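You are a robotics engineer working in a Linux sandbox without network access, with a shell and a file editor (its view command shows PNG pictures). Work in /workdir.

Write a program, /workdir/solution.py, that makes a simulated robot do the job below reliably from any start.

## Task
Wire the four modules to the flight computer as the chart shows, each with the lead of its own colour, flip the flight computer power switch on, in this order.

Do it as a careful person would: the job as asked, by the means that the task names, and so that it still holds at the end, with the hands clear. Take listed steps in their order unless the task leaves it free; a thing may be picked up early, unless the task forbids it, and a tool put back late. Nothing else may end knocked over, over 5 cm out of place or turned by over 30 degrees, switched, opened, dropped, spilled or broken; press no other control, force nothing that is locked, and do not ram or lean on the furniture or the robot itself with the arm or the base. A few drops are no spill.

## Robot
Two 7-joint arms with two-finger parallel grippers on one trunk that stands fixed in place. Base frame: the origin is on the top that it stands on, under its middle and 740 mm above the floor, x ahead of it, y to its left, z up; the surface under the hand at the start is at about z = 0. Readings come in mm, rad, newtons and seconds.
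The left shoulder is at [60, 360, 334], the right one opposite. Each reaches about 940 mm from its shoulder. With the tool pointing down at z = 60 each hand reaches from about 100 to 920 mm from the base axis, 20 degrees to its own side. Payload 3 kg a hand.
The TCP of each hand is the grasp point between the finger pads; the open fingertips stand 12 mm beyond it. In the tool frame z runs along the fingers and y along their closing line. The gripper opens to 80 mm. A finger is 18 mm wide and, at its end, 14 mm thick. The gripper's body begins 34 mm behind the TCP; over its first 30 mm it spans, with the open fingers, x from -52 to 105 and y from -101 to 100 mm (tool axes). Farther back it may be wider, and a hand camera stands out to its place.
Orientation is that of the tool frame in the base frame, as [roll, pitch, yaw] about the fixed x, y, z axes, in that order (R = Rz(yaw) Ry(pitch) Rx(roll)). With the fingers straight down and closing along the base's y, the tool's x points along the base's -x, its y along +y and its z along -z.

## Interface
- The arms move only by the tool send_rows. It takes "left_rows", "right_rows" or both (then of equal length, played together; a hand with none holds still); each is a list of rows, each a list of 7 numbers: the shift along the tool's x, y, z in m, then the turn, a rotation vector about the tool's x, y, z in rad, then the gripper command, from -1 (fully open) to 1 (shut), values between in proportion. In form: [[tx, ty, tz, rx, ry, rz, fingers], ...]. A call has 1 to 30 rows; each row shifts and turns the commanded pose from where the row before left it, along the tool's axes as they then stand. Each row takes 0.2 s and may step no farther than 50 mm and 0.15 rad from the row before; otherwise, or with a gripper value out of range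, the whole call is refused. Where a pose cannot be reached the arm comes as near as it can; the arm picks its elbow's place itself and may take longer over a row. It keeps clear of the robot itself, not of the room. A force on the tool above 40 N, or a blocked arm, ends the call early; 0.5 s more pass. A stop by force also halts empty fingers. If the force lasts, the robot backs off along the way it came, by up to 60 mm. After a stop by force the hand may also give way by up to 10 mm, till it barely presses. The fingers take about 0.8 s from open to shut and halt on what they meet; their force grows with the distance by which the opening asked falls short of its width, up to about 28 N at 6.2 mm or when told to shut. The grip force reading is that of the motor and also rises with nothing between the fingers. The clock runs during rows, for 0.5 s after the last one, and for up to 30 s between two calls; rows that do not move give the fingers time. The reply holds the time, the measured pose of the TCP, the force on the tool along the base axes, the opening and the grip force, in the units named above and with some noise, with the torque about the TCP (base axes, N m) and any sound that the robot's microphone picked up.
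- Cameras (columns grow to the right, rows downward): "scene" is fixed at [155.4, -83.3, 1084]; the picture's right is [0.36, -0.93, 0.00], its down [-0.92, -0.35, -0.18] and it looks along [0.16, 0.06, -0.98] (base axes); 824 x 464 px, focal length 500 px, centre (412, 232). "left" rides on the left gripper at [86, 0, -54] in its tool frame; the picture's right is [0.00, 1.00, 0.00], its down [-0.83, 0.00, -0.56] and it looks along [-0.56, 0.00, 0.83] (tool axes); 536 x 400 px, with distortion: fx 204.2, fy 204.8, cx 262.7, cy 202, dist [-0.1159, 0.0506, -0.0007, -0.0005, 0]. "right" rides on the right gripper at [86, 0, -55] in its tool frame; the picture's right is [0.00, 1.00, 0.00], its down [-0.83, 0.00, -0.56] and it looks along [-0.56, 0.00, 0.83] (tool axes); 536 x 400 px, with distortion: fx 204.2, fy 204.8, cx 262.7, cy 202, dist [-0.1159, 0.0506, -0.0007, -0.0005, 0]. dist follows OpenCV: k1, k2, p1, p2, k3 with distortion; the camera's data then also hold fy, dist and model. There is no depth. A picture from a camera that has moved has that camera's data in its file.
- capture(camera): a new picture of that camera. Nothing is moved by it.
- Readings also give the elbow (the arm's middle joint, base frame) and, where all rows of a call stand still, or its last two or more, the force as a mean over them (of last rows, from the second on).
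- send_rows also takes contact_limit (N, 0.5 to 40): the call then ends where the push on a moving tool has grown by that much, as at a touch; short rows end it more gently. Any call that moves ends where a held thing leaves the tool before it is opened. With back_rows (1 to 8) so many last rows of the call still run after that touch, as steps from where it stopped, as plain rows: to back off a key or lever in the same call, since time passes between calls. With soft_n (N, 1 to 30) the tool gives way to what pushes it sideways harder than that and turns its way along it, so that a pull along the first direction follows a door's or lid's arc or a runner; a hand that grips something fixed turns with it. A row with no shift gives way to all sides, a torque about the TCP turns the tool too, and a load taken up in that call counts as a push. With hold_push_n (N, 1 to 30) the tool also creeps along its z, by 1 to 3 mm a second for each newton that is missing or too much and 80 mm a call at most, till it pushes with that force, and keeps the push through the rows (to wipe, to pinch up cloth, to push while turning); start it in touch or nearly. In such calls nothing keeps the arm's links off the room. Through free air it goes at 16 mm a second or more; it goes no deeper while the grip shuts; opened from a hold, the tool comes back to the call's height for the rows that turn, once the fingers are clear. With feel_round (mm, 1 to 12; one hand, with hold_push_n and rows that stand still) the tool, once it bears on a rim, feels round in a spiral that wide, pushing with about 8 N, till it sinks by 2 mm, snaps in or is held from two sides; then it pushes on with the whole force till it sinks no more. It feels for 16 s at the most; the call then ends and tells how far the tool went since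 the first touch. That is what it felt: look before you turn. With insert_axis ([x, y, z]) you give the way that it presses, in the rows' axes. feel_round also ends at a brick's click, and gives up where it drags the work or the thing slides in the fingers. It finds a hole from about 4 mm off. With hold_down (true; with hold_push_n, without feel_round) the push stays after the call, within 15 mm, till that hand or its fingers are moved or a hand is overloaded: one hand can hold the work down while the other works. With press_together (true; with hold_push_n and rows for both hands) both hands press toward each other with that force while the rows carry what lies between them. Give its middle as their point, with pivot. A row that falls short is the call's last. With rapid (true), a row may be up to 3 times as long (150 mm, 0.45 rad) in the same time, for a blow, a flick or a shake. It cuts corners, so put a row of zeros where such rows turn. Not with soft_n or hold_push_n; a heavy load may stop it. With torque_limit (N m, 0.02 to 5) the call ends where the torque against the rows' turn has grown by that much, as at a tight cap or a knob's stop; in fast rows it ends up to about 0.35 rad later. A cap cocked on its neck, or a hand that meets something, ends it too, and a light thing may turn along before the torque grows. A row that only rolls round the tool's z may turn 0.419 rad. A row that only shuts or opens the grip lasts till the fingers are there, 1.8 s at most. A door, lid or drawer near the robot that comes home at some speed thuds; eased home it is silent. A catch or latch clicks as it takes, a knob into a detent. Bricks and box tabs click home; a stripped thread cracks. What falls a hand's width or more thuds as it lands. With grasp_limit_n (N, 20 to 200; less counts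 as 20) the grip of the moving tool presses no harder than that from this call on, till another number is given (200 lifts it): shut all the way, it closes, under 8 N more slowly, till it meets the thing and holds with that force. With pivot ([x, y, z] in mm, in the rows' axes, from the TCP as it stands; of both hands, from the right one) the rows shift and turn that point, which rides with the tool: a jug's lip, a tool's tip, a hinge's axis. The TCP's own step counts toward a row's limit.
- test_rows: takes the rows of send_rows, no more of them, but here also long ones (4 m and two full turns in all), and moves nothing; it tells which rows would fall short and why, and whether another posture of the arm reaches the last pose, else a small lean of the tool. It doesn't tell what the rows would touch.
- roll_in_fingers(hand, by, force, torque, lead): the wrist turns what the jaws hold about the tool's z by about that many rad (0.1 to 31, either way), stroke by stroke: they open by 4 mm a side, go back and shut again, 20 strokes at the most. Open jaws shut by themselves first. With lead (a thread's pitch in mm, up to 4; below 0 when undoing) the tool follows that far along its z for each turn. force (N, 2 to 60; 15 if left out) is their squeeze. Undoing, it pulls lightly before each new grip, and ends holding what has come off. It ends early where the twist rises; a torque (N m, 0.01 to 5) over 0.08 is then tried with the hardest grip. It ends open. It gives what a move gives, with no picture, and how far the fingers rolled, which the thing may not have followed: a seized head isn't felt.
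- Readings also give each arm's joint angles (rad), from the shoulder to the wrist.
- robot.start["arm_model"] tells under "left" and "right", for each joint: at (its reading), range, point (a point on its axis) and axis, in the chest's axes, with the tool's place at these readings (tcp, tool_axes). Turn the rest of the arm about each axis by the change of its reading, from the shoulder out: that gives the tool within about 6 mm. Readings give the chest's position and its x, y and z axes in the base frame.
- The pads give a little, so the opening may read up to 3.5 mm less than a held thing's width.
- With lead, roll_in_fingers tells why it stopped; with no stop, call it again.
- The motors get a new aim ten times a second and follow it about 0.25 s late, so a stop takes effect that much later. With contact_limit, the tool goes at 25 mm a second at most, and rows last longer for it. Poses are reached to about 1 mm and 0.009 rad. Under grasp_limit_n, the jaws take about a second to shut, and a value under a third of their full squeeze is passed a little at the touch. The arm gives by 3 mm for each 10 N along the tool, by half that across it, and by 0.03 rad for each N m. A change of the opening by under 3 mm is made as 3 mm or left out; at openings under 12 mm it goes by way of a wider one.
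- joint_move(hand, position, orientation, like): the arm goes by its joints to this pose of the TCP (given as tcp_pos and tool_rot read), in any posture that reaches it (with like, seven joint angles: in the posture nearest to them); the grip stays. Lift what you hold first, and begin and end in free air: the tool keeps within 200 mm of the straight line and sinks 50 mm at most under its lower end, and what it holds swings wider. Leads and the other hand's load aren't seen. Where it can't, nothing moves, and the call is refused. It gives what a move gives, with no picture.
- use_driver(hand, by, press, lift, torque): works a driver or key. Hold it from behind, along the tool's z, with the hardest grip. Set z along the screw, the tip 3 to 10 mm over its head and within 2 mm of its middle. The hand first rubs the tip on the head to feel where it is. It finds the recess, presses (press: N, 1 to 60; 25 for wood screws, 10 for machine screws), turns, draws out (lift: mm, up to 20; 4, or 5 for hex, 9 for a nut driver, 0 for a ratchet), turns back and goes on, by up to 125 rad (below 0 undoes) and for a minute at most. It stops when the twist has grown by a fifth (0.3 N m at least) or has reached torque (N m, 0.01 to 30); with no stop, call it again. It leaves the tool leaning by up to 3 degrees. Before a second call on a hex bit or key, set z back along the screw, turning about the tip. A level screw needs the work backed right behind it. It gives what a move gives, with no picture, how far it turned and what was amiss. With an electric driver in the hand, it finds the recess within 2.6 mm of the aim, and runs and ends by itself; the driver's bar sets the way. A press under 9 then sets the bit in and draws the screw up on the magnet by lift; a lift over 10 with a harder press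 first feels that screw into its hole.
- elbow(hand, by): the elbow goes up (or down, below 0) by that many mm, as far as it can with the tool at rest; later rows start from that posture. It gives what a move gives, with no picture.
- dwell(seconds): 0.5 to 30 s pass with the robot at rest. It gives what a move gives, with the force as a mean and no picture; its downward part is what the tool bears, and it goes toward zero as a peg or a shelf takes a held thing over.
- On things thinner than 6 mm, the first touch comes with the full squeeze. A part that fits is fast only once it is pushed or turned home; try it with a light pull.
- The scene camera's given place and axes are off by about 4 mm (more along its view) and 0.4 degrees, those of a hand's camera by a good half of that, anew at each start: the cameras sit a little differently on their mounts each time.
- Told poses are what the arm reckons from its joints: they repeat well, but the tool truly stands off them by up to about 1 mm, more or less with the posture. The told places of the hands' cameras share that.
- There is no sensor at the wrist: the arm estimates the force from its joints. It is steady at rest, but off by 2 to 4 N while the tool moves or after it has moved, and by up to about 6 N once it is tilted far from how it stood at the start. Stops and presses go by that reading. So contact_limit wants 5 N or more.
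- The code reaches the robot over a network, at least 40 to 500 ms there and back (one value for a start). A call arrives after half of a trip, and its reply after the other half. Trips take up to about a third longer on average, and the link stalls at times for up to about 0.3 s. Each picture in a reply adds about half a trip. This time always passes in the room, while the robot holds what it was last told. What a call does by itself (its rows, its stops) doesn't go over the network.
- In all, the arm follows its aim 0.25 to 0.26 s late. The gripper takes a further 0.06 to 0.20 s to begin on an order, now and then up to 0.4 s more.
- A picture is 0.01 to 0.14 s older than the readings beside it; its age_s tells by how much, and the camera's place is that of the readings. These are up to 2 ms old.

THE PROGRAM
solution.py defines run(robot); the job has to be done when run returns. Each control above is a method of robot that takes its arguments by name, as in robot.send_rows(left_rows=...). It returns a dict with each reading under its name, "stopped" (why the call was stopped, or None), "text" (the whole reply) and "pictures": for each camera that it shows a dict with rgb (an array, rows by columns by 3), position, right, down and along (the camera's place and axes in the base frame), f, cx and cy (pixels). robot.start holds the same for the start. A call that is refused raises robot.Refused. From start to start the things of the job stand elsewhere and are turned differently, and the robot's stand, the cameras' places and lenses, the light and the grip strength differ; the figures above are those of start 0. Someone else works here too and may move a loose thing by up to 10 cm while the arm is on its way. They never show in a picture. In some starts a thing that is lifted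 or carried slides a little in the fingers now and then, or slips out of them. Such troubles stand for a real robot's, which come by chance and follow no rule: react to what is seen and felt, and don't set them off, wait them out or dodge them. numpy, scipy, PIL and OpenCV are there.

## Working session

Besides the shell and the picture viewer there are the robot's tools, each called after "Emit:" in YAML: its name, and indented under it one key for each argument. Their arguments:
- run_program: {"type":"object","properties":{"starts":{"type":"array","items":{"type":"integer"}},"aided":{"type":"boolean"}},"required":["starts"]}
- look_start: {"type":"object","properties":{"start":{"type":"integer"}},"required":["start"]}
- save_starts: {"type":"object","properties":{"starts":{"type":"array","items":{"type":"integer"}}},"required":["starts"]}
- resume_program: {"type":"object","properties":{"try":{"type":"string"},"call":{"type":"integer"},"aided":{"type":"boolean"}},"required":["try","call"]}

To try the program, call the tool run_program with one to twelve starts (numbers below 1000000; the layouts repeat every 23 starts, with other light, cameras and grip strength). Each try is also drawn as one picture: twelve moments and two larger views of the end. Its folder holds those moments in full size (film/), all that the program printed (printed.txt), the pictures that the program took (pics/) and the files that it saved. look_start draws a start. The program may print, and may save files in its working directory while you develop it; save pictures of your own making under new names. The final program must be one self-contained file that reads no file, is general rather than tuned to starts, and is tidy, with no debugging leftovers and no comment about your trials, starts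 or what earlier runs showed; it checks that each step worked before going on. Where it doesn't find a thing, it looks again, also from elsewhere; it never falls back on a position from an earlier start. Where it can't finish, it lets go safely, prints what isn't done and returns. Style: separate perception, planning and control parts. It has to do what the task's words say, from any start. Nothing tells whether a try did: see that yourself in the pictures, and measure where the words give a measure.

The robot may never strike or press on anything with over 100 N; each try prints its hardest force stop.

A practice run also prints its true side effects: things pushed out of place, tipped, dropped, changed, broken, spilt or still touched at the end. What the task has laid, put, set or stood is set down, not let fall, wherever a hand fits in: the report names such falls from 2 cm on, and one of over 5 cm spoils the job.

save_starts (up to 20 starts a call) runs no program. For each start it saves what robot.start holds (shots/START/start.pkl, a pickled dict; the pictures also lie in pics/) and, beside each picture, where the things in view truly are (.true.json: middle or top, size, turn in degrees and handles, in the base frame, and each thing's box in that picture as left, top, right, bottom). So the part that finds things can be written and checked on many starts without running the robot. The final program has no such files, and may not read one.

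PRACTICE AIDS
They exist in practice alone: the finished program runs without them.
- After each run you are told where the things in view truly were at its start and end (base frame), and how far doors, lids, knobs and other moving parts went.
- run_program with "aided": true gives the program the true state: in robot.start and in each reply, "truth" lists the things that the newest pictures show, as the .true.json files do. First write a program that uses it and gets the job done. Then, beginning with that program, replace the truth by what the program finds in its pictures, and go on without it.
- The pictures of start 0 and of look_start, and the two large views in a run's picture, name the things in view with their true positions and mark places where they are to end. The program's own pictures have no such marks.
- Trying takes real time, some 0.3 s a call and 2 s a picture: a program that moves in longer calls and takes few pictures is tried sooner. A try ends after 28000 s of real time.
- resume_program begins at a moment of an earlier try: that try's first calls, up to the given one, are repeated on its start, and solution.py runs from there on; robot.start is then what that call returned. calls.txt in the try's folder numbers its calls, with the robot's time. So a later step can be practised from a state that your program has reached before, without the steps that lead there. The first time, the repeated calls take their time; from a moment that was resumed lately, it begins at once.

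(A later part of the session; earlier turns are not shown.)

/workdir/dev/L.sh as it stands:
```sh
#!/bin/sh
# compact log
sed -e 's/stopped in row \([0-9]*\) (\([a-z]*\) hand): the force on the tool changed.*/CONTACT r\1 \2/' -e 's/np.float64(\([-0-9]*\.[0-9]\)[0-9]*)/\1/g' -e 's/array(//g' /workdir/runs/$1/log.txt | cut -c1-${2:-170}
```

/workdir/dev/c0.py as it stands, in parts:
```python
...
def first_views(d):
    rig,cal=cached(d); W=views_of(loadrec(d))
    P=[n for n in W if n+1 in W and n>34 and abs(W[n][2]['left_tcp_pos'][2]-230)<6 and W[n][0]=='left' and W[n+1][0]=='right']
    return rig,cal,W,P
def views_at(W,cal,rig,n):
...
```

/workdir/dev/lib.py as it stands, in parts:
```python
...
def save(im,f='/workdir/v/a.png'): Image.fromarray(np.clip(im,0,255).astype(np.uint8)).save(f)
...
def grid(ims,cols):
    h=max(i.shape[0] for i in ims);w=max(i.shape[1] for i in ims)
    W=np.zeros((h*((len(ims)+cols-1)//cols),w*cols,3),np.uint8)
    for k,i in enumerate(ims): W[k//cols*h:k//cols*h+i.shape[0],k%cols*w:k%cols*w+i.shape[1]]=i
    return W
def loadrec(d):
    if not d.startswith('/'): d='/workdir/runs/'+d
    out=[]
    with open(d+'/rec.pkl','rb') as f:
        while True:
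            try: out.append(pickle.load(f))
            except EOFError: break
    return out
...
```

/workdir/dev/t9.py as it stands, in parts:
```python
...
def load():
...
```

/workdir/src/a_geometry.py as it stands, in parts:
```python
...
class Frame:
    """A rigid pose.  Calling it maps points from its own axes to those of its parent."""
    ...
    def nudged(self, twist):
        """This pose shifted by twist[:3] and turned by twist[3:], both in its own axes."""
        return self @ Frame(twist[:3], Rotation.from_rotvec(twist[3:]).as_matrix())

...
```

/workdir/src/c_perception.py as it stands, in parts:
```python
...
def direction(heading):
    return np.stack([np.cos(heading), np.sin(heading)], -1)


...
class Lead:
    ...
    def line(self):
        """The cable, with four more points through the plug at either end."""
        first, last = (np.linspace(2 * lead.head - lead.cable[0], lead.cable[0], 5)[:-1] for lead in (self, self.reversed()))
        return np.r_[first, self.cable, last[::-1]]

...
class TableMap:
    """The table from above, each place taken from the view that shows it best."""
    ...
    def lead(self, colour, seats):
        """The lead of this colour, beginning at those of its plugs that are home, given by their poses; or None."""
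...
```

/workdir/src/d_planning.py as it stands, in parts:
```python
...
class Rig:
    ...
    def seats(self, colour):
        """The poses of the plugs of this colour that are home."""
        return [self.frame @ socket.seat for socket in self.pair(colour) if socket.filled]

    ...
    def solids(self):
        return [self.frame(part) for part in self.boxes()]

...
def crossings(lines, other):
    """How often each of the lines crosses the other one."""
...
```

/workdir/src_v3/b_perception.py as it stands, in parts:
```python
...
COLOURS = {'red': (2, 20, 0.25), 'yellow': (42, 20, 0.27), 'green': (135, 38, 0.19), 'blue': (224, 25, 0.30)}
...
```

```bash
cd /workdir && cat src/b_perception.py && cat dev/exp_push.py && cat dev/mk.py && ls runs | tail -30 && ls dev
```

```text
# =============================================================================================
# Perception
# =============================================================================================

# Each colour's hue and its tolerance in degrees, and its least saturation; the table counts as grey.
COLOURS = {'red': (2, 20, 0.25), 'yellow': (42, 20, 0.27), 'green': (135, 38, 0.19), 'blue': (224, 25, 0.30)}
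LEVEL_AXES = np.array([[0, -1.0, 0], [-1.0, 0, 0]])      # right and down on a level face
FRONT_AXES = np.array([[0, -1.0, 0], [0, 0, -1.0]])      # right and down on a front face


def sample(image, uv):
    """The image's values at pixel positions of any shape, 0 outside of it."""
    return map_coordinates(image.astype(np.float32, copy=False), [uv[..., 1], uv[..., 0]], order=1)


class View:
    """One picture of a hand camera, with the geometry to look up points of the room in it."""

    def __init__(self, picture, tool, opening):
        self.rgb = np.asarray(picture['rgb'])[..., :3].astype(np.float32)
        self.told = Frame(picture['position'], np.transpose([picture[k] for k in ('right', 'down', 'along')]))
        self.focal = np.array([picture['f'], picture.get('fy', picture['f'])])
        self.centre = np.array([picture['cx'], picture['cy']])
        self.distortion = np.array(picture.get('dist', np.zeros(5)), float)
        self.tool, self.opening = tool, opening
        self.modules = {}           # the solid of each colour against which a plug's edge is lost
        self.adjust(np.zeros(6), np.full(3, 170.0))

    def adjust(self, mount, grey):
        """Take in the camera's error on its mount and the colour that the table has in it."""
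        self.pose = self.told.nudged(mount)
        self.image = self.rgb / grey.astype(np.float32)
        self.white = self.image.min(2)
        self.hsv = cv2.cvtColor(cv2.GaussianBlur(self.image, (0, 0), 0.6), cv2.COLOR_RGB2HSV)
        self.tints = {}
        palm = np.linspace(PALM[5], PALM[7], 15)
        self.blocked = self.cover([self.tool(part) for part in finger_parts(self.opening)])
        edge = self.project(self.tool(palm))
        self.blocked |= np.arange(len(self.rgb))[:, None] > np.interp(np.arange(self.rgb.shape[1]), *edge.T) - 4
        return self

    def project(self, points, pose=None):
        q = (pose or self.pose).inv(points)
        depth = np.maximum(q[..., 2], 1e-3)
        x, y = np.clip(q[..., 0] / depth, -2.5, 2.5), np.clip(q[..., 1] / depth, -2.5, 2.5)
        k1, k2, p1, p2, k3 = self.distortion
        r2 = x * x + y * y
        gain = 1 + r2 * (k1 + r2 * (k2 + r2 * k3))
        xy = np.stack([x * gain + 2 * p1 * x * y + p2 * (r2 + 2 * x * x),
                       y * gain + p1 * (r2 + 2 * y * y) + 2 * p2 * x * y], -1)
        return xy * self.focal + self.centre

    def cover(self, solids, margin=1):
        """The pixels that these convex solids cover."""
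        mask = np.zeros(self.rgb.shape[:2], np.uint8)
        for corners in solids:
            points = np.concatenate([corners] + [(corners[:, None] * t + corners * (1 - t)).reshape(-1, 3)
                                                 for t in (0.25, 0.5)])
            cv2.fillConvexPoly(mask, cv2.convexHull(np.round(self.project(points)).astype(np.int32)), 1)
        return cv2.dilate(mask, np.ones((2 * margin + 1,) * 2, np.uint8)) > 0

    def sees(self, points):
        """Which of the points lie in the picture and are not behind the hand."""
        return sample(~self.blocked, self.project(points)) > 0.99

    def margin(self, uv):
        """How far these pixel positions lie inside the picture."""
        return np.minimum(uv, np.array(self.rgb.shape[1::-1]) - uv).min(-1)

    def tint(self, colour):
        """How strongly each pixel has this colour; 1 is the threshold."""
        if colour not in self.tints:
            hue, tolerance, least = COLOURS[colour]
            off = np.abs((self.hsv[..., 0] - hue + 180) % 360 - 180)
            value = self.hsv[..., 2]
            fit = np.clip((tolerance - off) / 8 + 0.5, 0, 1)
            self.tints[colour] = fit * self.hsv[..., 1] * value / (value + 0.1) / least
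        return self.tints[colour]

    def patch(self, image, middle, axes, size, scale):
        """The image on a rectangle in the room, at scale pixels a millimetre."""
        i, j = (np.arange(-round(s * scale / 2), round(s * scale / 2) + 1) / scale for s in size)
        uv = self.project(middle + i[None, :, None] * axes[0] + j[:, None, None] * axes[1]).astype(np.float32)
        return cv2.remap(image.astype(np.float32, copy=False), uv[..., 0], uv[..., 1], cv2.INTER_LINEAR)


def table_grey(view):
    """The colour of the bare table in this picture."""
    below = np.r_[view.pose.p[:2], 0]
    pixels = view.patch(view.rgb, below, LEVEL_AXES, (500, 200), 0.25).reshape(-1, 3)
    return np.median(pixels[pixels.min(1) > 30], axis=0)


# --------------------------------------------------------------------------------- the rig

def label_template(size, scale, offsets=(0.0,), border=2.0, ink=0.55):
    """Light labels with some print, at these offsets in a row on a darker ground."""
    half = np.array([max(offsets) + size[0] / 2, size[1] / 2]) + border
    i, j = (np.arange(-round(h * scale), round(h * scale) + 1) / scale for h in half)
    across = size[0] / 2 - np.abs(i[:, None] - np.array(offsets)).min(1)
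    inside = np.minimum(across[None, :], size[1] / 2 - np.abs(j)[:, None])
    template = np.clip(inside * scale + 0.5, 0, 1) - ink * np.clip((inside - 2.0) * scale + 0.5, 0, 1)
    return cv2.GaussianBlur(template.astype(np.float32), (0, 0), max(0.4 * scale, 0.8))


def match(view, image, middle, axes, template, scale, reach):
    """Where on a plane the template fits best, within reach of middle; and how well."""
    size = (np.array(template.shape[::-1]) - 1) / scale + 2 * np.array(reach)
    patch, template = view.patch(image, middle, axes, size, scale), template - template.mean()
    mean, square = (cv2.matchTemplate(p, np.ones_like(template), cv2.TM_CCORR) / template.size
                    for p in (patch, patch * patch))
    contrast = np.sqrt(np.maximum(square - mean * mean, 0) + 0.03 ** 2)
    scores = cv2.matchTemplate(patch, template, cv2.TM_CCORR) / (template.size * template.std() * contrast)
    j, i = np.unravel_index(scores.argmax(), scores.shape)
    if not (0 < i < scores.shape[1] - 1 and 0 < j < scores.shape[0] - 1):
        return middle, 0.0
    peak = [n + 0.5 * (a - c) / min(a - 2 * b + c, -1e-9)
            for n, (a, b, c) in ((i, scores[j, i - 1:i + 2]), (j, scores[j - 1:j + 2, i]))]
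    return middle + (np.array(peak) - (np.array(scores.shape[::-1]) - 1) / 2) / scale @ axes, scores[j, i]


def find_label_row(view, near, reach, yaws):
    """The computer's frame from the row of port letters on its top, and the match's score."""
    template = label_template(TOP_LABEL_SIZE, 1.0, PORT_Y, border=8.0)[8:-8]
    found = []
    for yaw in yaws:
        axes = LEVEL_AXES @ level((0, 0, 0), yaw).R.T
        place, score = match(view, view.white, np.r_[near[:2], TOP_LABEL_Z], axes, template, 1.0, reach)
        found.append((level(place, yaw) @ Frame((-TOP_LABEL_X, 0, -TOP_LABEL_Z)), score))
    return max(found, key=lambda f: f[1])


def find_computer(views):
    """The computer's frame, roughly, or None."""
    found = [find_label_row(v, v.tool.p, (400, 250), np.radians(np.arange(-30, 31, 3))) for v in views]
    frame, score = max(found, key=lambda f: f[1])
    return frame if score > 0.62 else None


def find_label(view, middle, axes, size, reach, colour=None):
    """The true middle of the label that is expected here, on black or on a colour; or None."""
    corners = middle + box((-0.5, 0.5), (-0.5, 0.5), (0,))[:, :2] * size @ axes
    ray = middle - view.pose.p
    if not view.sees(corners).all() or abs(np.cross(*axes) @ ray) < 0.35 * np.linalg.norm(ray):
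        return None
    image, ink = (-np.minimum(view.tint(colour) / 3, 1), 0.0) if colour else (view.white, 0.55)
    place, score = match(view, image, middle, axes, label_template(size, 4.0, ink=ink), 4.0, reach)
    return place if score > 0.6 else None


def calibrate(views, frame, grey):
    """A camera's error on its mount and the computer's frame, from the port labels; or None."""
    labels = [((0, y, FRONT_LABEL_Z), FRONT_AXES, FRONT_LABEL_SIZE) for y in PORT_Y]
    labels += [((TOP_LABEL_X, y, TOP_LABEL_Z), LEVEL_AXES, TOP_LABEL_SIZE) for y in PORT_Y]
    spread = np.r_[[3.0] * 3, [0.006] * 3, 50.0, 50.0, 0.6, 0.1]
    x = np.zeros(10)

    def placed(x):
        return level(frame.p * (1, 1, 0) + x[6:9], frame.yaw + x[9])

    def misses(x):
        pixels = [v.project(placed(x)(point), v.told.nudged(x[:6])) - uv for v, point, uv in seen]
        return np.r_[np.ravel(pixels), 0.2 * x / spread]

    for first in (True, False, False):
        seen = []
        for view in views:
            view.adjust(x[:6], grey)
            guess = placed(x)
            if first:
                guess = find_label_row(view, guess((TOP_LABEL_X, 0, 0)), (15, 15), [guess.yaw])[0]
            for point, axes, size in labels[len(PORT_Y) * first:]:
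                place = find_label(view, guess(point), axes @ guess.R.T, size, (4, 4))
                if place is not None:
                    seen.append((view, point, view.project(place)))
        if len({id(view) for view, _, _ in seen}) < 3:
            return None
        fit = least_squares(misses, x, loss='soft_l1', f_scale=0.3, x_scale=spread)
        x = fit.x
    note('calib', len(seen), np.median(np.abs(fit.fun[:-10])))
    return (x[:6], placed(x)) if np.median(np.abs(fit.fun[:-10])) < 0.4 else None


def find_modules(views, frame):
    """The place of each module along the front line, by the colour and label of its front."""
    axes = FRONT_AXES @ frame.R.T
    reach, found = 500, {}
    for colour in COLOURS:
        best = 0.0
        for view in views:
            front = view.patch(view.tint(colour) > 1, frame((0, 0, 16)), axes, (2 * reach, 24), 1.0).mean(0)
            filled = np.convolve(front, np.ones(61) / 61, 'same')
            y = reach - np.mean(np.flatnonzero(filled > 0.95 * filled.max())) if filled.max() > 0.6 else 0
            if abs(y) < COMPUTER[:, 1].max():
                continue
            middle = frame((0, y, MODULE_LABEL_Z))
            place = find_label(view, middle, axes, MODULE_LABEL_SIZE, (25, 7), colour)
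            weight = 1 / np.linalg.norm(middle - view.pose.p)
            if place is not None and weight > best:
                best, found[colour] = weight, frame.inv(place)[1]
                note('module', colour, frame.inv(place))
    return found

def _test(robot):
    job = Job(robot); job.find_rig(); rig = job.rig
    views = job.check_sockets()
    best = None
    for colour in ('blue', 'red', 'green', 'yellow'):
        try: table, lead = job.trace(colour, views, 0)
        except Setback: continue
        job.park()
        ms = [m for m in plan_moves(Room(table, rig, colour), lead, [])[:4] if isinstance(m, Carry) and m.socket and job.arms[m.sign].reaches(m.tools)]
        if ms: best = ms[0]; break
    move = best; arm = job.arms[move.sign]; socket, grip = move.socket, move.grip
    note('MOVE', colour, arm.side, socket.name, grip.back, grip.lean)
    held = job.pick(arm, colour, move.start, grip)
    arm.look(rig); note('REF', held.p)
    job.carry(arm, grip, carry_path(rig, arm.pose, socket.y))
    stand_off, ahead, up = arm.pose, arm.rig_frame.R[:, 0], np.array([0, 0, 1.0])
    side = arm.rig_frame.R[:, 1]
    pivot = Frame((-8, 0, 2.5))
    def truth():
        t = min((t for t in arm.reply['truth'] if t['name'] == 'plug'), key=lambda t: np.linalg.norm(np.array(t['centre']) - arm.pose.p))
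        return t
    def tell(what, home):
        t = truth(); note(what, arm.heard('snap'), (arm.pose.p - home.p).round(1), np.array(t['centre']), t['tilt'], np.round(arm.reading('ft_force')))
    for d, dy in ((0, 0), (4, 0), (-4, 0), (6, 1), (-6, -1), (8, 0), (-8, 0), (5, -1), (-5, 1), (11, 0), (-11, 0), (0, 2.2), (0, -2.2)):
        arm.look(rig)
        t = truth(); true_tilt = np.radians(t['tilt'] - 90)
        now = arm.pose @ held
        off = np.arcsin(now.R[2, 0]) - true_tilt
        held = held @ pivot.nudged((0, 0, 0, 0, off, 0)) @ pivot.inv
        fake = held @ pivot.nudged((0, 0, 0, 0, np.radians(d), 0)) @ pivot.inv
        home = (arm.rig_frame @ socket.seat @ fake.inv).shifted(dy * side)
        if not rig.clears([home], 20, 2):
            note('skip', d); continue
        before = home.shifted(-15 * ahead)
        arm.go(before.shifted((0, 0, 6) - 12 * ahead), before, step=15, contact_limit=TOUCH_LIMIT)
        arm.settle(before, 0.3)
        tell(f'TRIAL {d} {dy}', home)
        arm.play(home.shifted(8 * ahead), step=2, contact_limit=22); tell(' push', home)
        ok = arm.heard('snap')
        axis = lambda: (arm.pose.R.T @ ahead).tolist()
        if not ok and (arm.pose.p - home.p) @ ahead < -8.2:
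            arm.play(*[arm.pose] * 10, hold_push_n=22, feel_round=4, insert_axis=axis()); tell(' feel', home)
            ok = arm.heard('snap')
        for dz in (-2.5, 2.5, -4.5, 4.5):
            if ok: break
            goal = home.shifted((arm.pose.p - home.p) @ ahead * ahead + dz * up)
            arm.play(goal, goal, goal, step=1, hold_push_n=20, insert_axis=axis()); tell(f' rock {dz}', home)
            ok = arm.heard('snap')
        arm.play(arm.pose.shifted(-25 * ahead), step=4)
        arm.play(before.shifted(-12 * ahead), step=5)
        if arm.width < 15: note('LOST'); break
        arm.go(stand_off)
        t = truth(); held = arm.pose.inv @ Frame(np.array(t['centre']), (arm.pose @ held).R) if np.linalg.norm((arm.pose @ held).p - t['centre']) > 3 else held
_run = _test
# cache of rig + calibration per run, and survey pairs
__name__='x'
exec(open('/workdir/dev/t1.py').read())
import os
def cached(d):
    f=f'/workdir/runs/{d}/setup.pkl'
    if not os.path.exists(f):
        j=setup(d)
        pickle.dump(dict(cal={a.side:(a.mount,a.grey,a.rig_frame.p,a.rig_frame.yaw) for a in j.arms.values()},frame=(j.rig.frame.p,j.rig.frame.yaw),sockets=[s.__dict__ for s in j.rig.sockets]),open(f,'wb'))
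    D=pickle.load(open(f,'rb'))
    return Rig(level(*D['frame']),[Socket(**s) for s in D['sockets']]),D['cal']
def surveys(d):
    rig,cal=cached(d); W=views_of(loadrec(d))
    for n in W:
        if n+1 in W and n>38 and abs(W[n][2]['left_tcp_pos'][2]-230)<6 and W[n][0]=='left':
            vs=[mkview(W[n],cal),mkview(W[n+1],cal)]
            for v in vs: v.modules=rig.modules()
            truth=(vs[0].truth or [])+(vs[1].truth or [])
            for s in rig.sockets:
                p=(rig.frame@s.seat).p
                s.filled=any(t['name']=='plug' and np.linalg.norm(np.array(t['centre'])-p)<5 for t in truth)
            yield n,rig,vs,truth
016_start3
016_start5
017_start0
017_start2
017_start3
017_start5
018_start0
018_start1
018_start2
018_start3
018_start4
018_start5
018_start6
018_start7
019_start10
019_start11
019_start12
019_start13
019_start14
019_start3
019_start4
019_start5
019_start6
019_start7
019_start8
019_start9
020_start12
020_start13
020_start18
020_start9
L.sh
Q.pkl
S.sh
ba.py
ba2.py
base.py
base2.py
c0.py
c1.py
c2.py
cam.py
col.py
edit.py
exp_push.py
h0.py
held.pkl
kin.py
lib.py
m.py
mk.py
mont.py
pics.py
q5r.npy
show.py
t1.py
t10.py
t11.py
t2.py
t3.py
t4.py
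t5.py
t6.py
t7.py
t8.py
t9.py
tr.py
u1.py
u2.py
u3.py
u4.py
u5.py
u6.py
u7.py
u8.py
u9.py
```

```bash
cd /workdir && cat dev/c0.py dev/t1.py dev/edit.py dev/m.py | head -150; cat build.sh; python3 dev/t2.py 019_start14:0 019_start7:0 019_start8:0 019_start10:0 019_start12:0 019_start5:0
```

```text
# cache first surveys (all views before the first move) of runs
exec(open('/workdir/dev/mk.py').read())
def first_views(d):
    rig,cal=cached(d); W=views_of(loadrec(d))
    P=[n for n in W if n+1 in W and n>34 and abs(W[n][2]['left_tcp_pos'][2]-230)<6 and W[n][0]=='left' and W[n+1][0]=='right']
    return rig,cal,W,P
def views_at(W,cal,rig,n):
    ms=[]
    while n in W and n+1 in W and len(ms)<8 and W[n][2]['left_tcp_pos'][2]>160: ms+=[n,n+1]; n+=3
    vs=[mkview(W[m],cal) for m in ms]
    for v in vs: v.modules=rig.modules()
    truth=sum([v.truth or [] for v in vs],[])
    for s in rig.sockets:
        p=(rig.frame@s.seat).p
        s.filled=any(t['name']=='plug' and np.linalg.norm(np.array(t['centre'])-p)<5 for t in truth)
    return vs
exec(open('/workdir/dev/lib.py').read())
import time
def setup(d):
    j=Job(Replay(d)); j.find_rig(); return j
def state(j,truth):
    for s in j.rig.sockets:
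        p=(j.rig.frame@s.seat).p
        s.filled=any(t['name']=='plug' and np.linalg.norm(np.array(t['centre'])-p)<5 for t in truth)
if __name__=='__main__':
  for d in ('017_start3','017_start5','017_start0'):
    j=setup(d); rec=j.robot.rec; W=views_of(rec); cal={a.side:(a.mount,a.grey) for a in j.arms.values()}
    pairs=[n for n in W if n+1 in W and n>38 and abs(W[n][2]['left_tcp_pos'][2]-230)<3]
    for n in pairs[::3]:
        vs=[mkview(W[n],cal),mkview(W[n+1],cal)]
        for v in vs: v.modules=j.rig.modules()
        state(j,vs[0].truth+vs[1].truth)
        out=[]
        for s in j.rig.sockets:
            got=[]
            note=lambda *a: got.append(a)
            r=sits_at(vs,s.colour,j.rig.frame@s.seat)
            if s.filled or r or (got and got[0][4]>0.2): out.append(f"{s.name[4:8]}:{int(s.filled)}{int(r)} "+(f"{got[0][3].round(1)} {got[0][4]:.2f}" if got else 'unseen'))
        print(d,n,' | '.join(out))
def edit(p,*pairs):
    p='/workdir/src/'+p; s=open(p).read()
    for a,b in pairs:
        if isinstance(a,tuple): a=s[s.index(a[0]):s.index(a[1],s.index(a[0]))] if a[1] else s[s.index(a[0]):]
        assert s.count(a)==1,(a,s.count(a)); s=s.replace(a,b)
    open(p,'w').write(s)
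# survey maps: python3 dev/m.py 019_start4:387,400 ... -> ortho-rectified colour picture of the table
exec(open('/workdir/dev/mk.py').read())
import argparse
a=argparse.ArgumentParser(); a.add_argument('items',nargs='+'); a.add_argument('-c',type=int,default=2); a.add_argument('-s',type=float,default=0.9); a=a.parse_args()
def ortho(vs,rig,s):
    T=TableMap(vs,[],(110,520),(rig.frame.p[1]-470,rig.frame.p[1]+470))
    x,y=np.meshgrid(np.arange(110,520,1/s),np.arange(rig.frame.p[1]-470,rig.frame.p[1]+470,1/s),indexing='ij')
    G=np.stack([x,y,0*x+4],-1); src=cv2.resize(T.source.astype(np.float32),x.shape[::-1],interpolation=cv2.INTER_NEAREST); im=np.zeros(x.shape+(3,))
    for k,v in enumerate(vs):
        uv=v.project(G).astype(np.float32); im[src==k]=cv2.remap(v.image*190,uv[...,0],uv[...,1],cv2.INTER_CUBIC)[src==k]
    im=np.ascontiguousarray(np.clip(im[::-1,::-1],0,255).astype(np.uint8))
    for yy in range(-400,600,100):
        u=int((rig.frame.p[1]+470-yy)*s); cv2.putText(im,str(yy),(u-10,im.shape[0]-3),0,0.3,(0,0,0)); im[-14:-11,max(u-1,0):max(u+1,0)]=0
    for xx in (200,300,400): cv2.putText(im,str(xx),(1,int((520-xx)*s)+3),0,0.3,(0,0,0))
    return im
ims=[]
for it in a.items:
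    d,ns=it.split(':'); rig,cal=cached(d); W=views_of(loadrec(d))
    P=[n for n in W if n+1 in W and n>38 and abs(W[n][2]['left_tcp_pos'][2]-230)<6 and W[n][0]=='left']
    for t in ns.split(','):
        sel=[n for n in P if int(t.split('-')[0])-5<=n<=int(t.split('-')[1])] if '-' in t else [max(n for n in P if n<=int(t))]
        for n in sel:
            ms=[n,n+1]+([n+3,n+4] if n+3 in W and n+4 in W and W[n+3][2]['left_tcp_pos'][2]>200 else [])
            ims.append(lab(ortho([mkview(W[m],cal) for m in ms],rig,a.s),f'{d[4:]} #{n}'))
save(grid(ims,a.c))
#!/bin/sh
cd /workdir; cat src/[a-x]_*.py > solution.py; python3 -c "import solution"
019_start14 40 4.9s 164 {'r': 353, 'b': 493, 'y': 1071, 'g': 795} g -62R [378, 245]/31 [228.0, 280.0] 8/0 | r -56L [383, 194]/7 [328.0, 280.0] 8/-0.28 | g -54R [378, 245]/31 [228.0, 280.0] 8/0.28 | r -52R [383, 194]/7 [328.0, 280.0] 8/0
019_start7 40 4.6s 160 {'r': 341, 'b': 1191, 'g': 1412, 'y': 343} y -204L [387, -177]/-6 [230.0, -150.0] 8/0 | y -196L [387, -177]/-6 [230.0, -150.0] 8/-0.28 | y -196L [387, -177]/-6 [230.0, -150.0] 8/0.28 | y -167R [387, -177]/-6 [230.0, -150.0] 8/-0.28
019_start8 40 4.5s 130 {'r': 56, 'b': 342, 'g': 314, 'y': 442} y -253L [269, -136]/-19 [189.0, -140.0] 8/0 | y -244L [269, -136]/-19 [189.0, -140.0] 8/0.28 | y -244L [269, -136]/-19 [189.0, -140.0] 8/-0.28 | y -196R [269, -136]/-19 [189.0, -100.0] 8/-0.28
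019_start10 40 2.4s 58 {'r': 201, 'b': 0, 'y': 0, 'g': 1027} g -771L [394, 245]/19 [389.0, 480.0] 8/0 | g -711L [394, 245]/19 [389.0, 540.0] 8/0.28 | g -699R [394, 245]/19 [189.0, 360.0] 8/0.28 | g -698R [394, 245]/19 [189.0, 360.0] 8/0
019_start12 44 4.9s 136 {'r': 0, 'b': 0, 'y': 238, 'g': 238} g -109R [350, 260]/-11 [289.0, 300.0] 8/0 | y -106L [353, -275]/32 [289.0, -320.0] 8/0 | g -100R [350, 260]/-11 [289.0, 300.0] 8/0.28 | g -100R [350, 260]/-11 [289.0, 300.0] 8/-0.28
019_start5 40 4.3s 146 {'r': 173, 'b': 607, 'y': 352, 'g': 566} g -319L [376, 291]/12 [369.0, 480.0] 8/-0.28 | g -304L [376, 291]/12 [369.0, 480.0] 8/0 | g -259R [401, 169]/10 [209.0, 220.0] 8/0 | g -250R [401, 169]/10 [209.0, 220.0] 8/0.28
```

View /workdir/v/a.png

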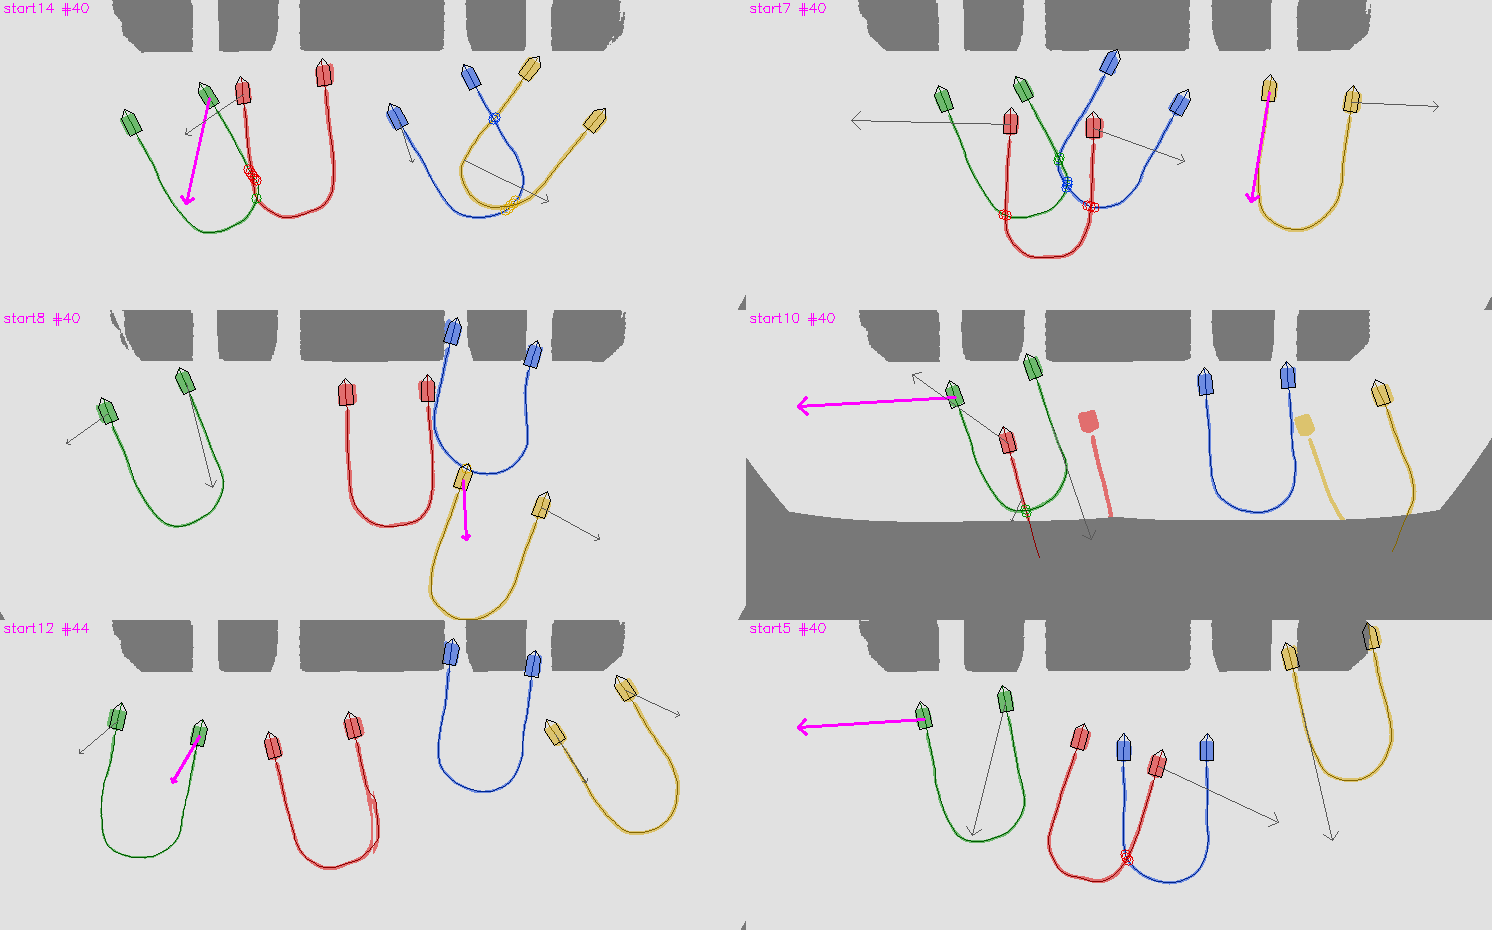

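```bash
cd /workdir && cat dev/lib.py && dev/S.sh 019_start12 | head -30 && python3 -c "import mujoco" 
```

```text
import sys,pickle,glob,numpy as np,cv2
from PIL import Image
np.set_printoptions(precision=2,suppress=True,linewidth=170)
VERB=[False]
def note(*a):
    if VERB[0]: print('   ',*a)
for f in sorted(glob.glob('/workdir/src/[a-w]_*.py')): exec(compile(open(f).read(),f,'exec'))
def save(im,f='/workdir/v/a.png'): Image.fromarray(np.clip(im,0,255).astype(np.uint8)).save(f)
def mapimg(T,leads={},s=1):
    im=np.where(T.source[...,None]>=0,200+10*(T.source[...,None]%4),90)*np.ones(3)
    C={'red':(230,0,0),'yellow':(220,170,0),'green':(0,150,0),'blue':(0,60,230)}
    for c,m in T.masks.items(): im[m]=C[c]
    im=np.ascontiguousarray(im.astype(np.uint8))
    for c,l in leads.items():
        if l is None: continue
        cv2.polylines(im,[T.cells(l.cable).round().astype(np.int32)],False,(0,0,0),1)
        for p in l.plugs:
            if p:
                cv2.polylines(im,[T.cells(p.pose(np.array([[-14,-10,0],[-14,10,0],[14,10,0],[26,0,0],[14,-10,0]]))).round().astype(np.int32)],True,(255,0,255) if p.on_side else (0,0,0),1)
    return im[::-1,::-1]
def grid(ims,cols):
    h=max(i.shape[0] for i in ims);w=max(i.shape[1] for i in ims)
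    W=np.zeros((h*((len(ims)+cols-1)//cols),w*cols,3),np.uint8)
    for k,i in enumerate(ims): W[k//cols*h:k//cols*h+i.shape[0],k%cols*w:k%cols*w+i.shape[1]]=i
    return W
def loadrec(d):
    if not d.startswith('/'): d='/workdir/runs/'+d
    out=[]
    with open(d+'/rec.pkl','rb') as f:
        while True:
            try: out.append(pickle.load(f))
            except EOFError: break
    return out
def unpack(r):
    r=dict(r)
    if r.get('pictures'): r['pictures']={c:{**p,'rgb':cv2.imdecode(p['rgb'],1)} for c,p in r['pictures'].items()}
    return r
def views_of(rec):
    """call number -> (side, View, truth)"""
    last=rec[0][2]; out={}
    for n,(name,kw,r) in enumerate(rec):
        if 'left_tcp_pos' in r: last=r
        if name=='capture' and kw['camera']!='scene':
            s=kw['camera']; out[n]=(s,r,last)
    return out
def mkview(item,cal=None):
    s,r,last=item
    v=View(unpack(r)['pictures'][s],Frame(last[s+'_tcp_pos'],Rotation.from_euler('xyz',last[s+'_tool_rot']).as_matrix()),last[s+'_grip_width'])
    v.side=s; v.truth=r.get('truth')
    return v.adjust(*cal[s][:2]) if cal else v
class Stop(BaseException): pass
class Replay:
    class Refused(Exception): pass
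    def __init__(s,d,upto=10**9): s.rec=loadrec(d); s.n=0; s.start=s.rec[0][2]; s.upto=upto
    def __getattr__(s,name):
        def call(**kw):
            s.n+=1
            if s.n>=len(s.rec) or s.n>s.upto or s.rec[s.n][0]!=name: raise Stop((s.n,name))
            if 'refused' in s.rec[s.n][2]: raise s.Refused()
            return unpack(s.rec[s.n][2])
        return call
def lab(im,t):
    im=np.ascontiguousarray(np.clip(im,0,255).astype(np.uint8)); cv2.putText(im,str(t),(3,12),0,0.45,(255,0,255)); return im

#48 green 430 (350,260,-11,.97),(374,381,-10,.9) => r39 [350 260] -11 green-m 0 |ok
#72 green 430 -,(318,181,75,1) => l234 [297 104] 73 drag [239 22]
#95 green 430 -,(275,88,64,.91) => r4 [275 88] 64 port F 0.14 |ok
#122 yellow 430 (353,-275,31,1),(418,-380,32,1) => l50 [353 -275] 31 yellow-m 0.28 |ok
#147 yellow 430 -,(358,-208,-77,.85) => l0 [358 -208] -77 port A 0 |ok
#173 blue 425 (471,-118,-15,1),(477,-243,-21,.95) => r230 [394 -105] 2 drag [296 -123]
#193 blue 430 (371,-99,15,1),(479,-242,-7,.93) => l226 [393 -241] 4 drag [313 -241]
#224 blue 430 (371,-99,17,1),(398,-231,8,1) => r0 [398 -231] 8 blue-m 0 |ok
#254 blue 430 -,(372,-99,17,1) => l0 [372 -99] 17 port C 0 |ok
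#288 red 425 (332,149,16,1),(362,29,15,1) => l51 [332 149] 16 red-m 0.28 c307 |push NO [-6.4 -0.6 -0.2] <#313 left tool went since first touch: [2.5, -1.4, -1.1> |push NO [-6.9 -2.1 -1.6]
#328 red 430 (358,34,-26,1),(364,310,19,1) => r74 [364 310] 19 red-m 0.28 c345 |push NO [-7.8 0.3 -0.1] <#354 right tool went since first touch: [8.6, -0.8, 1.4> |ok
#361 red 430 -,(356,35,-27,1) => r0 [356 35] -27 port E boot c380 |push NO [-2.5 0.8 -1 ] |held [3.6 0.1 0.9] [0.0 -0.5 0.4] 0.7 5.4 <#389 right tool went since first touch: [2.3, -3, -4] s> |push NO [-2.5 -2.3 -4.8] |SB#391 plug slipped from fingers
#404 red 435 -,(428,-48,-22,.92,True) => l260 [356 17] -42 drag [276 20]
#425 red 435 -,(367,-31,-39,.95) => r100 [367 -31] -39 [314 -12] 0
#453 yellow 460 -,(442,190,-95,.96) => l200 [393 190] 8 drag [353 189] <#463 heard: pop>
#472 yellow 430 -,(399,192,-8,.68) => r18 [399 192] -8 yellow-m 0.28 c491 |push NO [-0.5 -0.4 1.6] <#498 right tool went since first touch: [5.1, -0.1, 1.4> |push NO [0.4 0.1 2.5]
#509 yellow 425 -,(389,170,-21,.62) => r18 [389 170] -21 yellow-m 0.28 c525 |push NO [-6.2 0.7 1.6] |held [2.9 -0 0.3] [0.0 0.4 -0.0] 0.8 18.9 <#533 right tool went since first touch: [4.9, -1.2, 2.9> |push NO [-0.6 -1.2 2.8]
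#544 yellow 425 -,(363,193,-4,.65) => r18 [363 193] -4 yellow-m 0.28 c562 |push NO [-0.5 -0.5 1 ] <#571 right tool went since first touch: [6.2, -0.8, 1.1> |push NO [1.7 -0.6 2.5]
#582 yellow 420 -,(362,145,-8,.93) => r18 [362 145] -8 yellow-m 0.28
```

```bash
cd /workdir && python3 -c "import mujoco; print(mujoco.__version__)"; echo rc $?; nproc; free -g | head -2
```

```text
3.10.0
rc 0
2
               total        used        free      shared  buff/cache   available
Mem:               3           0           3           0           0           3
```

```bash
cd /workdir && cat > dev/r0.py <<'EOF'
# before/after traces of recorded moves, with the hand's path while shut
exec(open('/workdir/dev/c0.py').read())
import re
out=[]
for d in sorted(glob.glob('/workdir/runs/01[89]_*')):
    d=d.split('/')[-1]
    try: rig,cal,W,P=first_views(d)
    except BaseException as e: print(d,'skip',e); continue
    rec=loadrec(d); log=open(f'/workdir/runs/{d}/log.txt').read().splitlines()
    moves=[(int(l.split()[0][1:]),l.split()[2],l.split()[3],'drag' in l) for l in log if ' MOVE ' in l]
    cache={}
    def leads(n):
        if n not in cache:
            vs=views_at(W,cal,rig,n); T=TableMap(vs,rig.solids(),(30,565),(-650,650))
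            cache[n]={c:(T.lead(c,rig.seats(c)),len(rig.seats(c))) for c in COLOURS}
        return cache[n]
    for n,c,side,drag in moves:
        a=[p for p in P if p<n]; b=[p for p in P if p>n]
        if not a or not b: continue
        a,b=a[-1],b[0]; path=[]
        for k in range(n,b):
            name,kw,r=rec[k]
            if name!='send_rows' or side+'_rows' not in kw or 'refused' in r: continue
            rows=np.array(kw[side+'_rows'])
            if rows[-1,6]<0.99: continue
            end=Frame(r[side+'_tcp_pos'],Rotation.from_euler('xyz',r[side+'_tool_rot']).as_matrix())
            if path and not r['stopped']:
                f=path[-1]
                for row in rows[:-1]: f=f.nudged(np.r_[row[:3]*1000,row[3:6]]); path.append(f)
            path.append(end)
        if len(path)<3: continue
        A,B=leads(a),leads(b)
        pk=lambda l: None if l is None else dict(line=l.line,whole=l.whole,plugs=[p is not None for p in l.plugs])
        out.append(dict(d=d,n=n,c=c,drag=drag,path=np.array([[*f.p,f.yaw] for f in path]),A={k:(pk(v[0]),v[1]) for k,v in A.items()},B={k:(pk(v[0]),v[1]) for k,v in B.items()},y0=rig.frame.p[1]))
    print(d,len(out),flush=True)
pickle.dump(out,open('/workdir/dev/moves.pkl','wb'))
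EOF
time python3 dev/r0.py
```

```text
018_start0 11
018_start1 26
018_start2 40
018_start3 57
018_start4 73
018_start5 87
018_start6 102
018_start7 114
019_start10 126
019_start11 134
019_start12 152
019_start13 164
019_start14 169
019_start3 181
019_start4 204
019_start5 215
019_start6 230
019_start7 253
019_start8 267
019_start9 284
real	4m10.893s
user	4m3.936s
sys	0m3.712s
```

```bash
cd /workdir && cat > dev/r1.py <<'EOF'
exec(open('/workdir/dev/lib.py').read())
import time
M=pickle.load(open('/workdir/dev/moves.pkl','rb'))
def resample(line,n):
    s=np.r_[0,np.cumsum(np.linalg.norm(np.diff(line,axis=0),axis=1))]; t=np.linspace(0,s[-1],n)
    return np.c_[np.interp(t,s,line[:,0]),np.interp(t,s,line[:,1])]
N=20
def rod(nodes,path,fric,B,its=3,eps=1.0,free=0):
    d=np.diff(nodes,axis=0); L=np.linalg.norm(d,axis=1).mean(); th=np.unwrap(np.arctan2(d[:,1],d[:,0]))
    n=len(th); D=np.diff(np.eye(n),axis=0); D[0]*=3; D[-1]*=3; K=B/L**2*D.T@D; idx=np.maximum.outer(np.arange(n),np.arange(n))
    th0=th[0]; cur=nodes[1:]
    for j,(x,y,turn) in enumerate(path):
        old=cur; p=np.array([x,y]); th[0]=th0+turn
        for it in range(its):
            cur=p+L*np.cumsum(direction(th),0); slip=cur-old
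            w=fric/(np.linalg.norm(slip,axis=1)+eps)
            tail=np.cumsum(w[::-1])[::-1]; pull=np.cumsum((w[:,None]*slip)[::-1],0)[::-1]
            nn=direction(th+np.pi/2)
            H=L*L*(nn@nn.T)*tail[idx]+K; g=L*(nn*pull).sum(1)+K@th
            th[1:]-=np.linalg.solve(H[1:,1:],g[1:])
        cur=p+L*np.cumsum(direction(th),0)
    return np.r_[p[None],cur]
def chain(nodes,path):
    nodes=nodes.copy(); L=np.linalg.norm(np.diff(nodes,axis=0),axis=1).mean()
    for x,y,_ in path:
        nodes[0]=x,y
        for i in range(1,len(nodes)):
            v=nodes[i]-nodes[i-1]; nodes[i]=nodes[i-1]+L*v/np.linalg.norm(v)
    return nodes
cases=[]
for m in M:
    (A,sa),(B,sb)=m['A'][m['c']],m['B'][m['c']]
    if m['drag'] or A is None or B is None or sa>0 or not(A['whole'] and B['whole']): continue
    P=m['path']; a,b=A['line'][2:-2],B['line'][2:-2]
    if np.linalg.norm(a[-1]-P[0,:2])<np.linalg.norm(a[0]-P[0,:2]): a=a[::-1]
    if np.linalg.norm(b[-1]-P[-1,:2])<np.linalg.norm(b[0]-P[-1,:2]): b=b[::-1]
    if np.linalg.norm(b[0]-P[-1,:2])>45: continue
    cr=sum(int(crossings(a[None],o[0]['line'])[0]) for c,o in m['A'].items() if c!=m['c'] and o[0])
    a,b=resample(a,N+1),resample(b,N+1)
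    off=a[0]-P[0,:2]; turn=np.unwrap(P[:,3])-P[0,3]
    H=P[:,:2]+np.c_[np.cos(turn)*off[0]-np.sin(turn)*off[1],np.sin(turn)*off[0]+np.cos(turn)*off[1]]
    s=np.r_[0,np.cumsum(np.linalg.norm(np.diff(H,axis=0),axis=1)+30*abs(np.diff(turn))+1e-6)]
    cases.append(dict(a=a,b=b,H=np.c_[H,turn],s=s,cr=cr,name=f"{m['d'][2:]}#{m['n']}",m=m,sb=sb))
def steps(c,step):
    t=np.linspace(0,c['s'][-1],int(c['s'][-1]/step)+2)[1:]
    return np.stack([np.interp(t,c['s'],c['H'][:,k]) for k in range(3)],1)
def fr(plug,air):
    f=np.ones(N); f[-1]=plug; f[:air]=0.05; return f
def errs(f,sel=lambda c:True): return np.array([np.linalg.norm(f(c)-c['b'],axis=1).mean() for c in cases if sel(c)])
if 'r1' in sys.argv[0]:
    print(len(cases),sum(c['cr']==0 for c in cases))
    S=lambda e:f'mean {e.mean():.1f} med {np.median(e):.1f} p90 {np.percentile(e,90):.1f}'
    sel=lambda c:c['cr']==0
    print('still',S(errs(lambda c:c['a'],sel))); print('chain',S(errs(lambda c:chain(c['a'],steps(c,5)),sel)))
    for B in (3e3,1e4,3e4,1e5,3e5,1e6):
        for plug in (2,6,15):
            print(B,plug,*[S(errs(lambda c:rod(c['a'],steps(c,15),fr(plug,air),B),sel)) for air in (0,4)],sep=' | ')
EOF
time python3 dev/r1.py
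```

```text
62 31
still mean 280.5 med 315.9 p90 397.6
chain mean 49.3 med 51.1 p90 73.7
3000.0 | 2 | mean 63.5 med 62.7 p90 99.6 | mean 66.0 med 64.1 p90 102.9
3000.0 | 6 | mean 63.7 med 63.0 p90 99.6 | mean 66.1 med 64.2 p90 102.9
3000.0 | 15 | mean 63.9 med 63.3 p90 99.7 | mean 66.2 med 64.5 p90 102.9
10000.0 | 2 | mean 46.8 med 48.8 p90 61.3 | mean 51.0 med 50.8 p90 71.8
10000.0 | 6 | mean 47.3 med 49.9 p90 61.7 | mean 51.6 med 51.8 p90 72.0
10000.0 | 15 | mean 47.8 med 50.9 p90 62.0 | mean 52.0 med 52.7 p90 72.1
30000.0 | 2 | mean 29.6 med 29.5 p90 41.0 | mean 33.0 med 35.5 p90 44.9
30000.0 | 6 | mean 31.2 med 31.8 p90 43.8 | mean 34.8 med 36.5 p90 47.1
30000.0 | 15 | mean 32.5 med 31.9 p90 46.0 | mean 35.9 med 37.6 p90 48.6
100000.0 | 2 | mean 27.1 med 26.1 p90 41.4 | mean 27.2 med 25.8 p90 41.9
100000.0 | 6 | mean 29.1 med 29.8 p90 43.6 | mean 29.4 med 30.1 p90 44.0
100000.0 | 15 | mean 32.4 med 33.5 p90 47.0 | mean 33.1 med 33.6 p90 48.7
300000.0 | 2 | mean 27.0 med 23.0 p90 59.8 | mean 27.1 med 23.1 p90 60.1
300000.0 | 6 | mean 26.6 med 24.7 p90 46.3 | mean 26.6 med 24.9 p90 46.4
300000.0 | 15 | mean 30.0 med 31.5 p90 44.7 | mean 30.0 med 31.7 p90 44.8
1000000.0 | 2 | mean 41.1 med 24.3 p90 107.2 | mean 41.5 med 24.5 p90 108.6
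1000000.0 | 6 | mean 31.3 med 19.9 p90 83.2 | mean 31.6 med 20.0 p90 84.1
1000000.0 | 15 | mean 28.2 med 21.9 p90 62.2 | mean 28.6 med 21.9 p90 63.1
real	0m5.251s
user	0m5.388s
sys	0m0.044s
```

```bash
cd /workdir && cat > dev/r2.py <<'EOF'
exec(open('/workdir/dev/r1.py').read())
ims=[]
for c in [c for c in cases if c['cr']==0][:30]:
    im=np.full((200,330,3),235,np.uint8); y0=(c['a'][:,1].mean()+c['b'][:,1].mean())/2
    px=lambda p:np.c_[165-(p[:,1]-y0)*0.42,(500-p[:,0])*0.42].round().astype(np.int32)
    for l,col in ((c['a'],(150,150,150)),(c['H'],(255,160,255)),(c['b'],(0,0,0)),(rod(c['a'],steps(c,15),fr(4,2),2e5),(230,0,0)),(rod(c['a'],steps(c,15),fr(15,2),1e6),(0,120,255))):
        cv2.polylines(im,[px(l)],False,col,1,cv2.LINE_AA)
    ims.append(lab(im,c['name']+' '+c['m']['c'][0]+str(c['sb'])))
save(grid(ims,5))
EOF
python3 dev/r2.py
```

```text
(no output)
```

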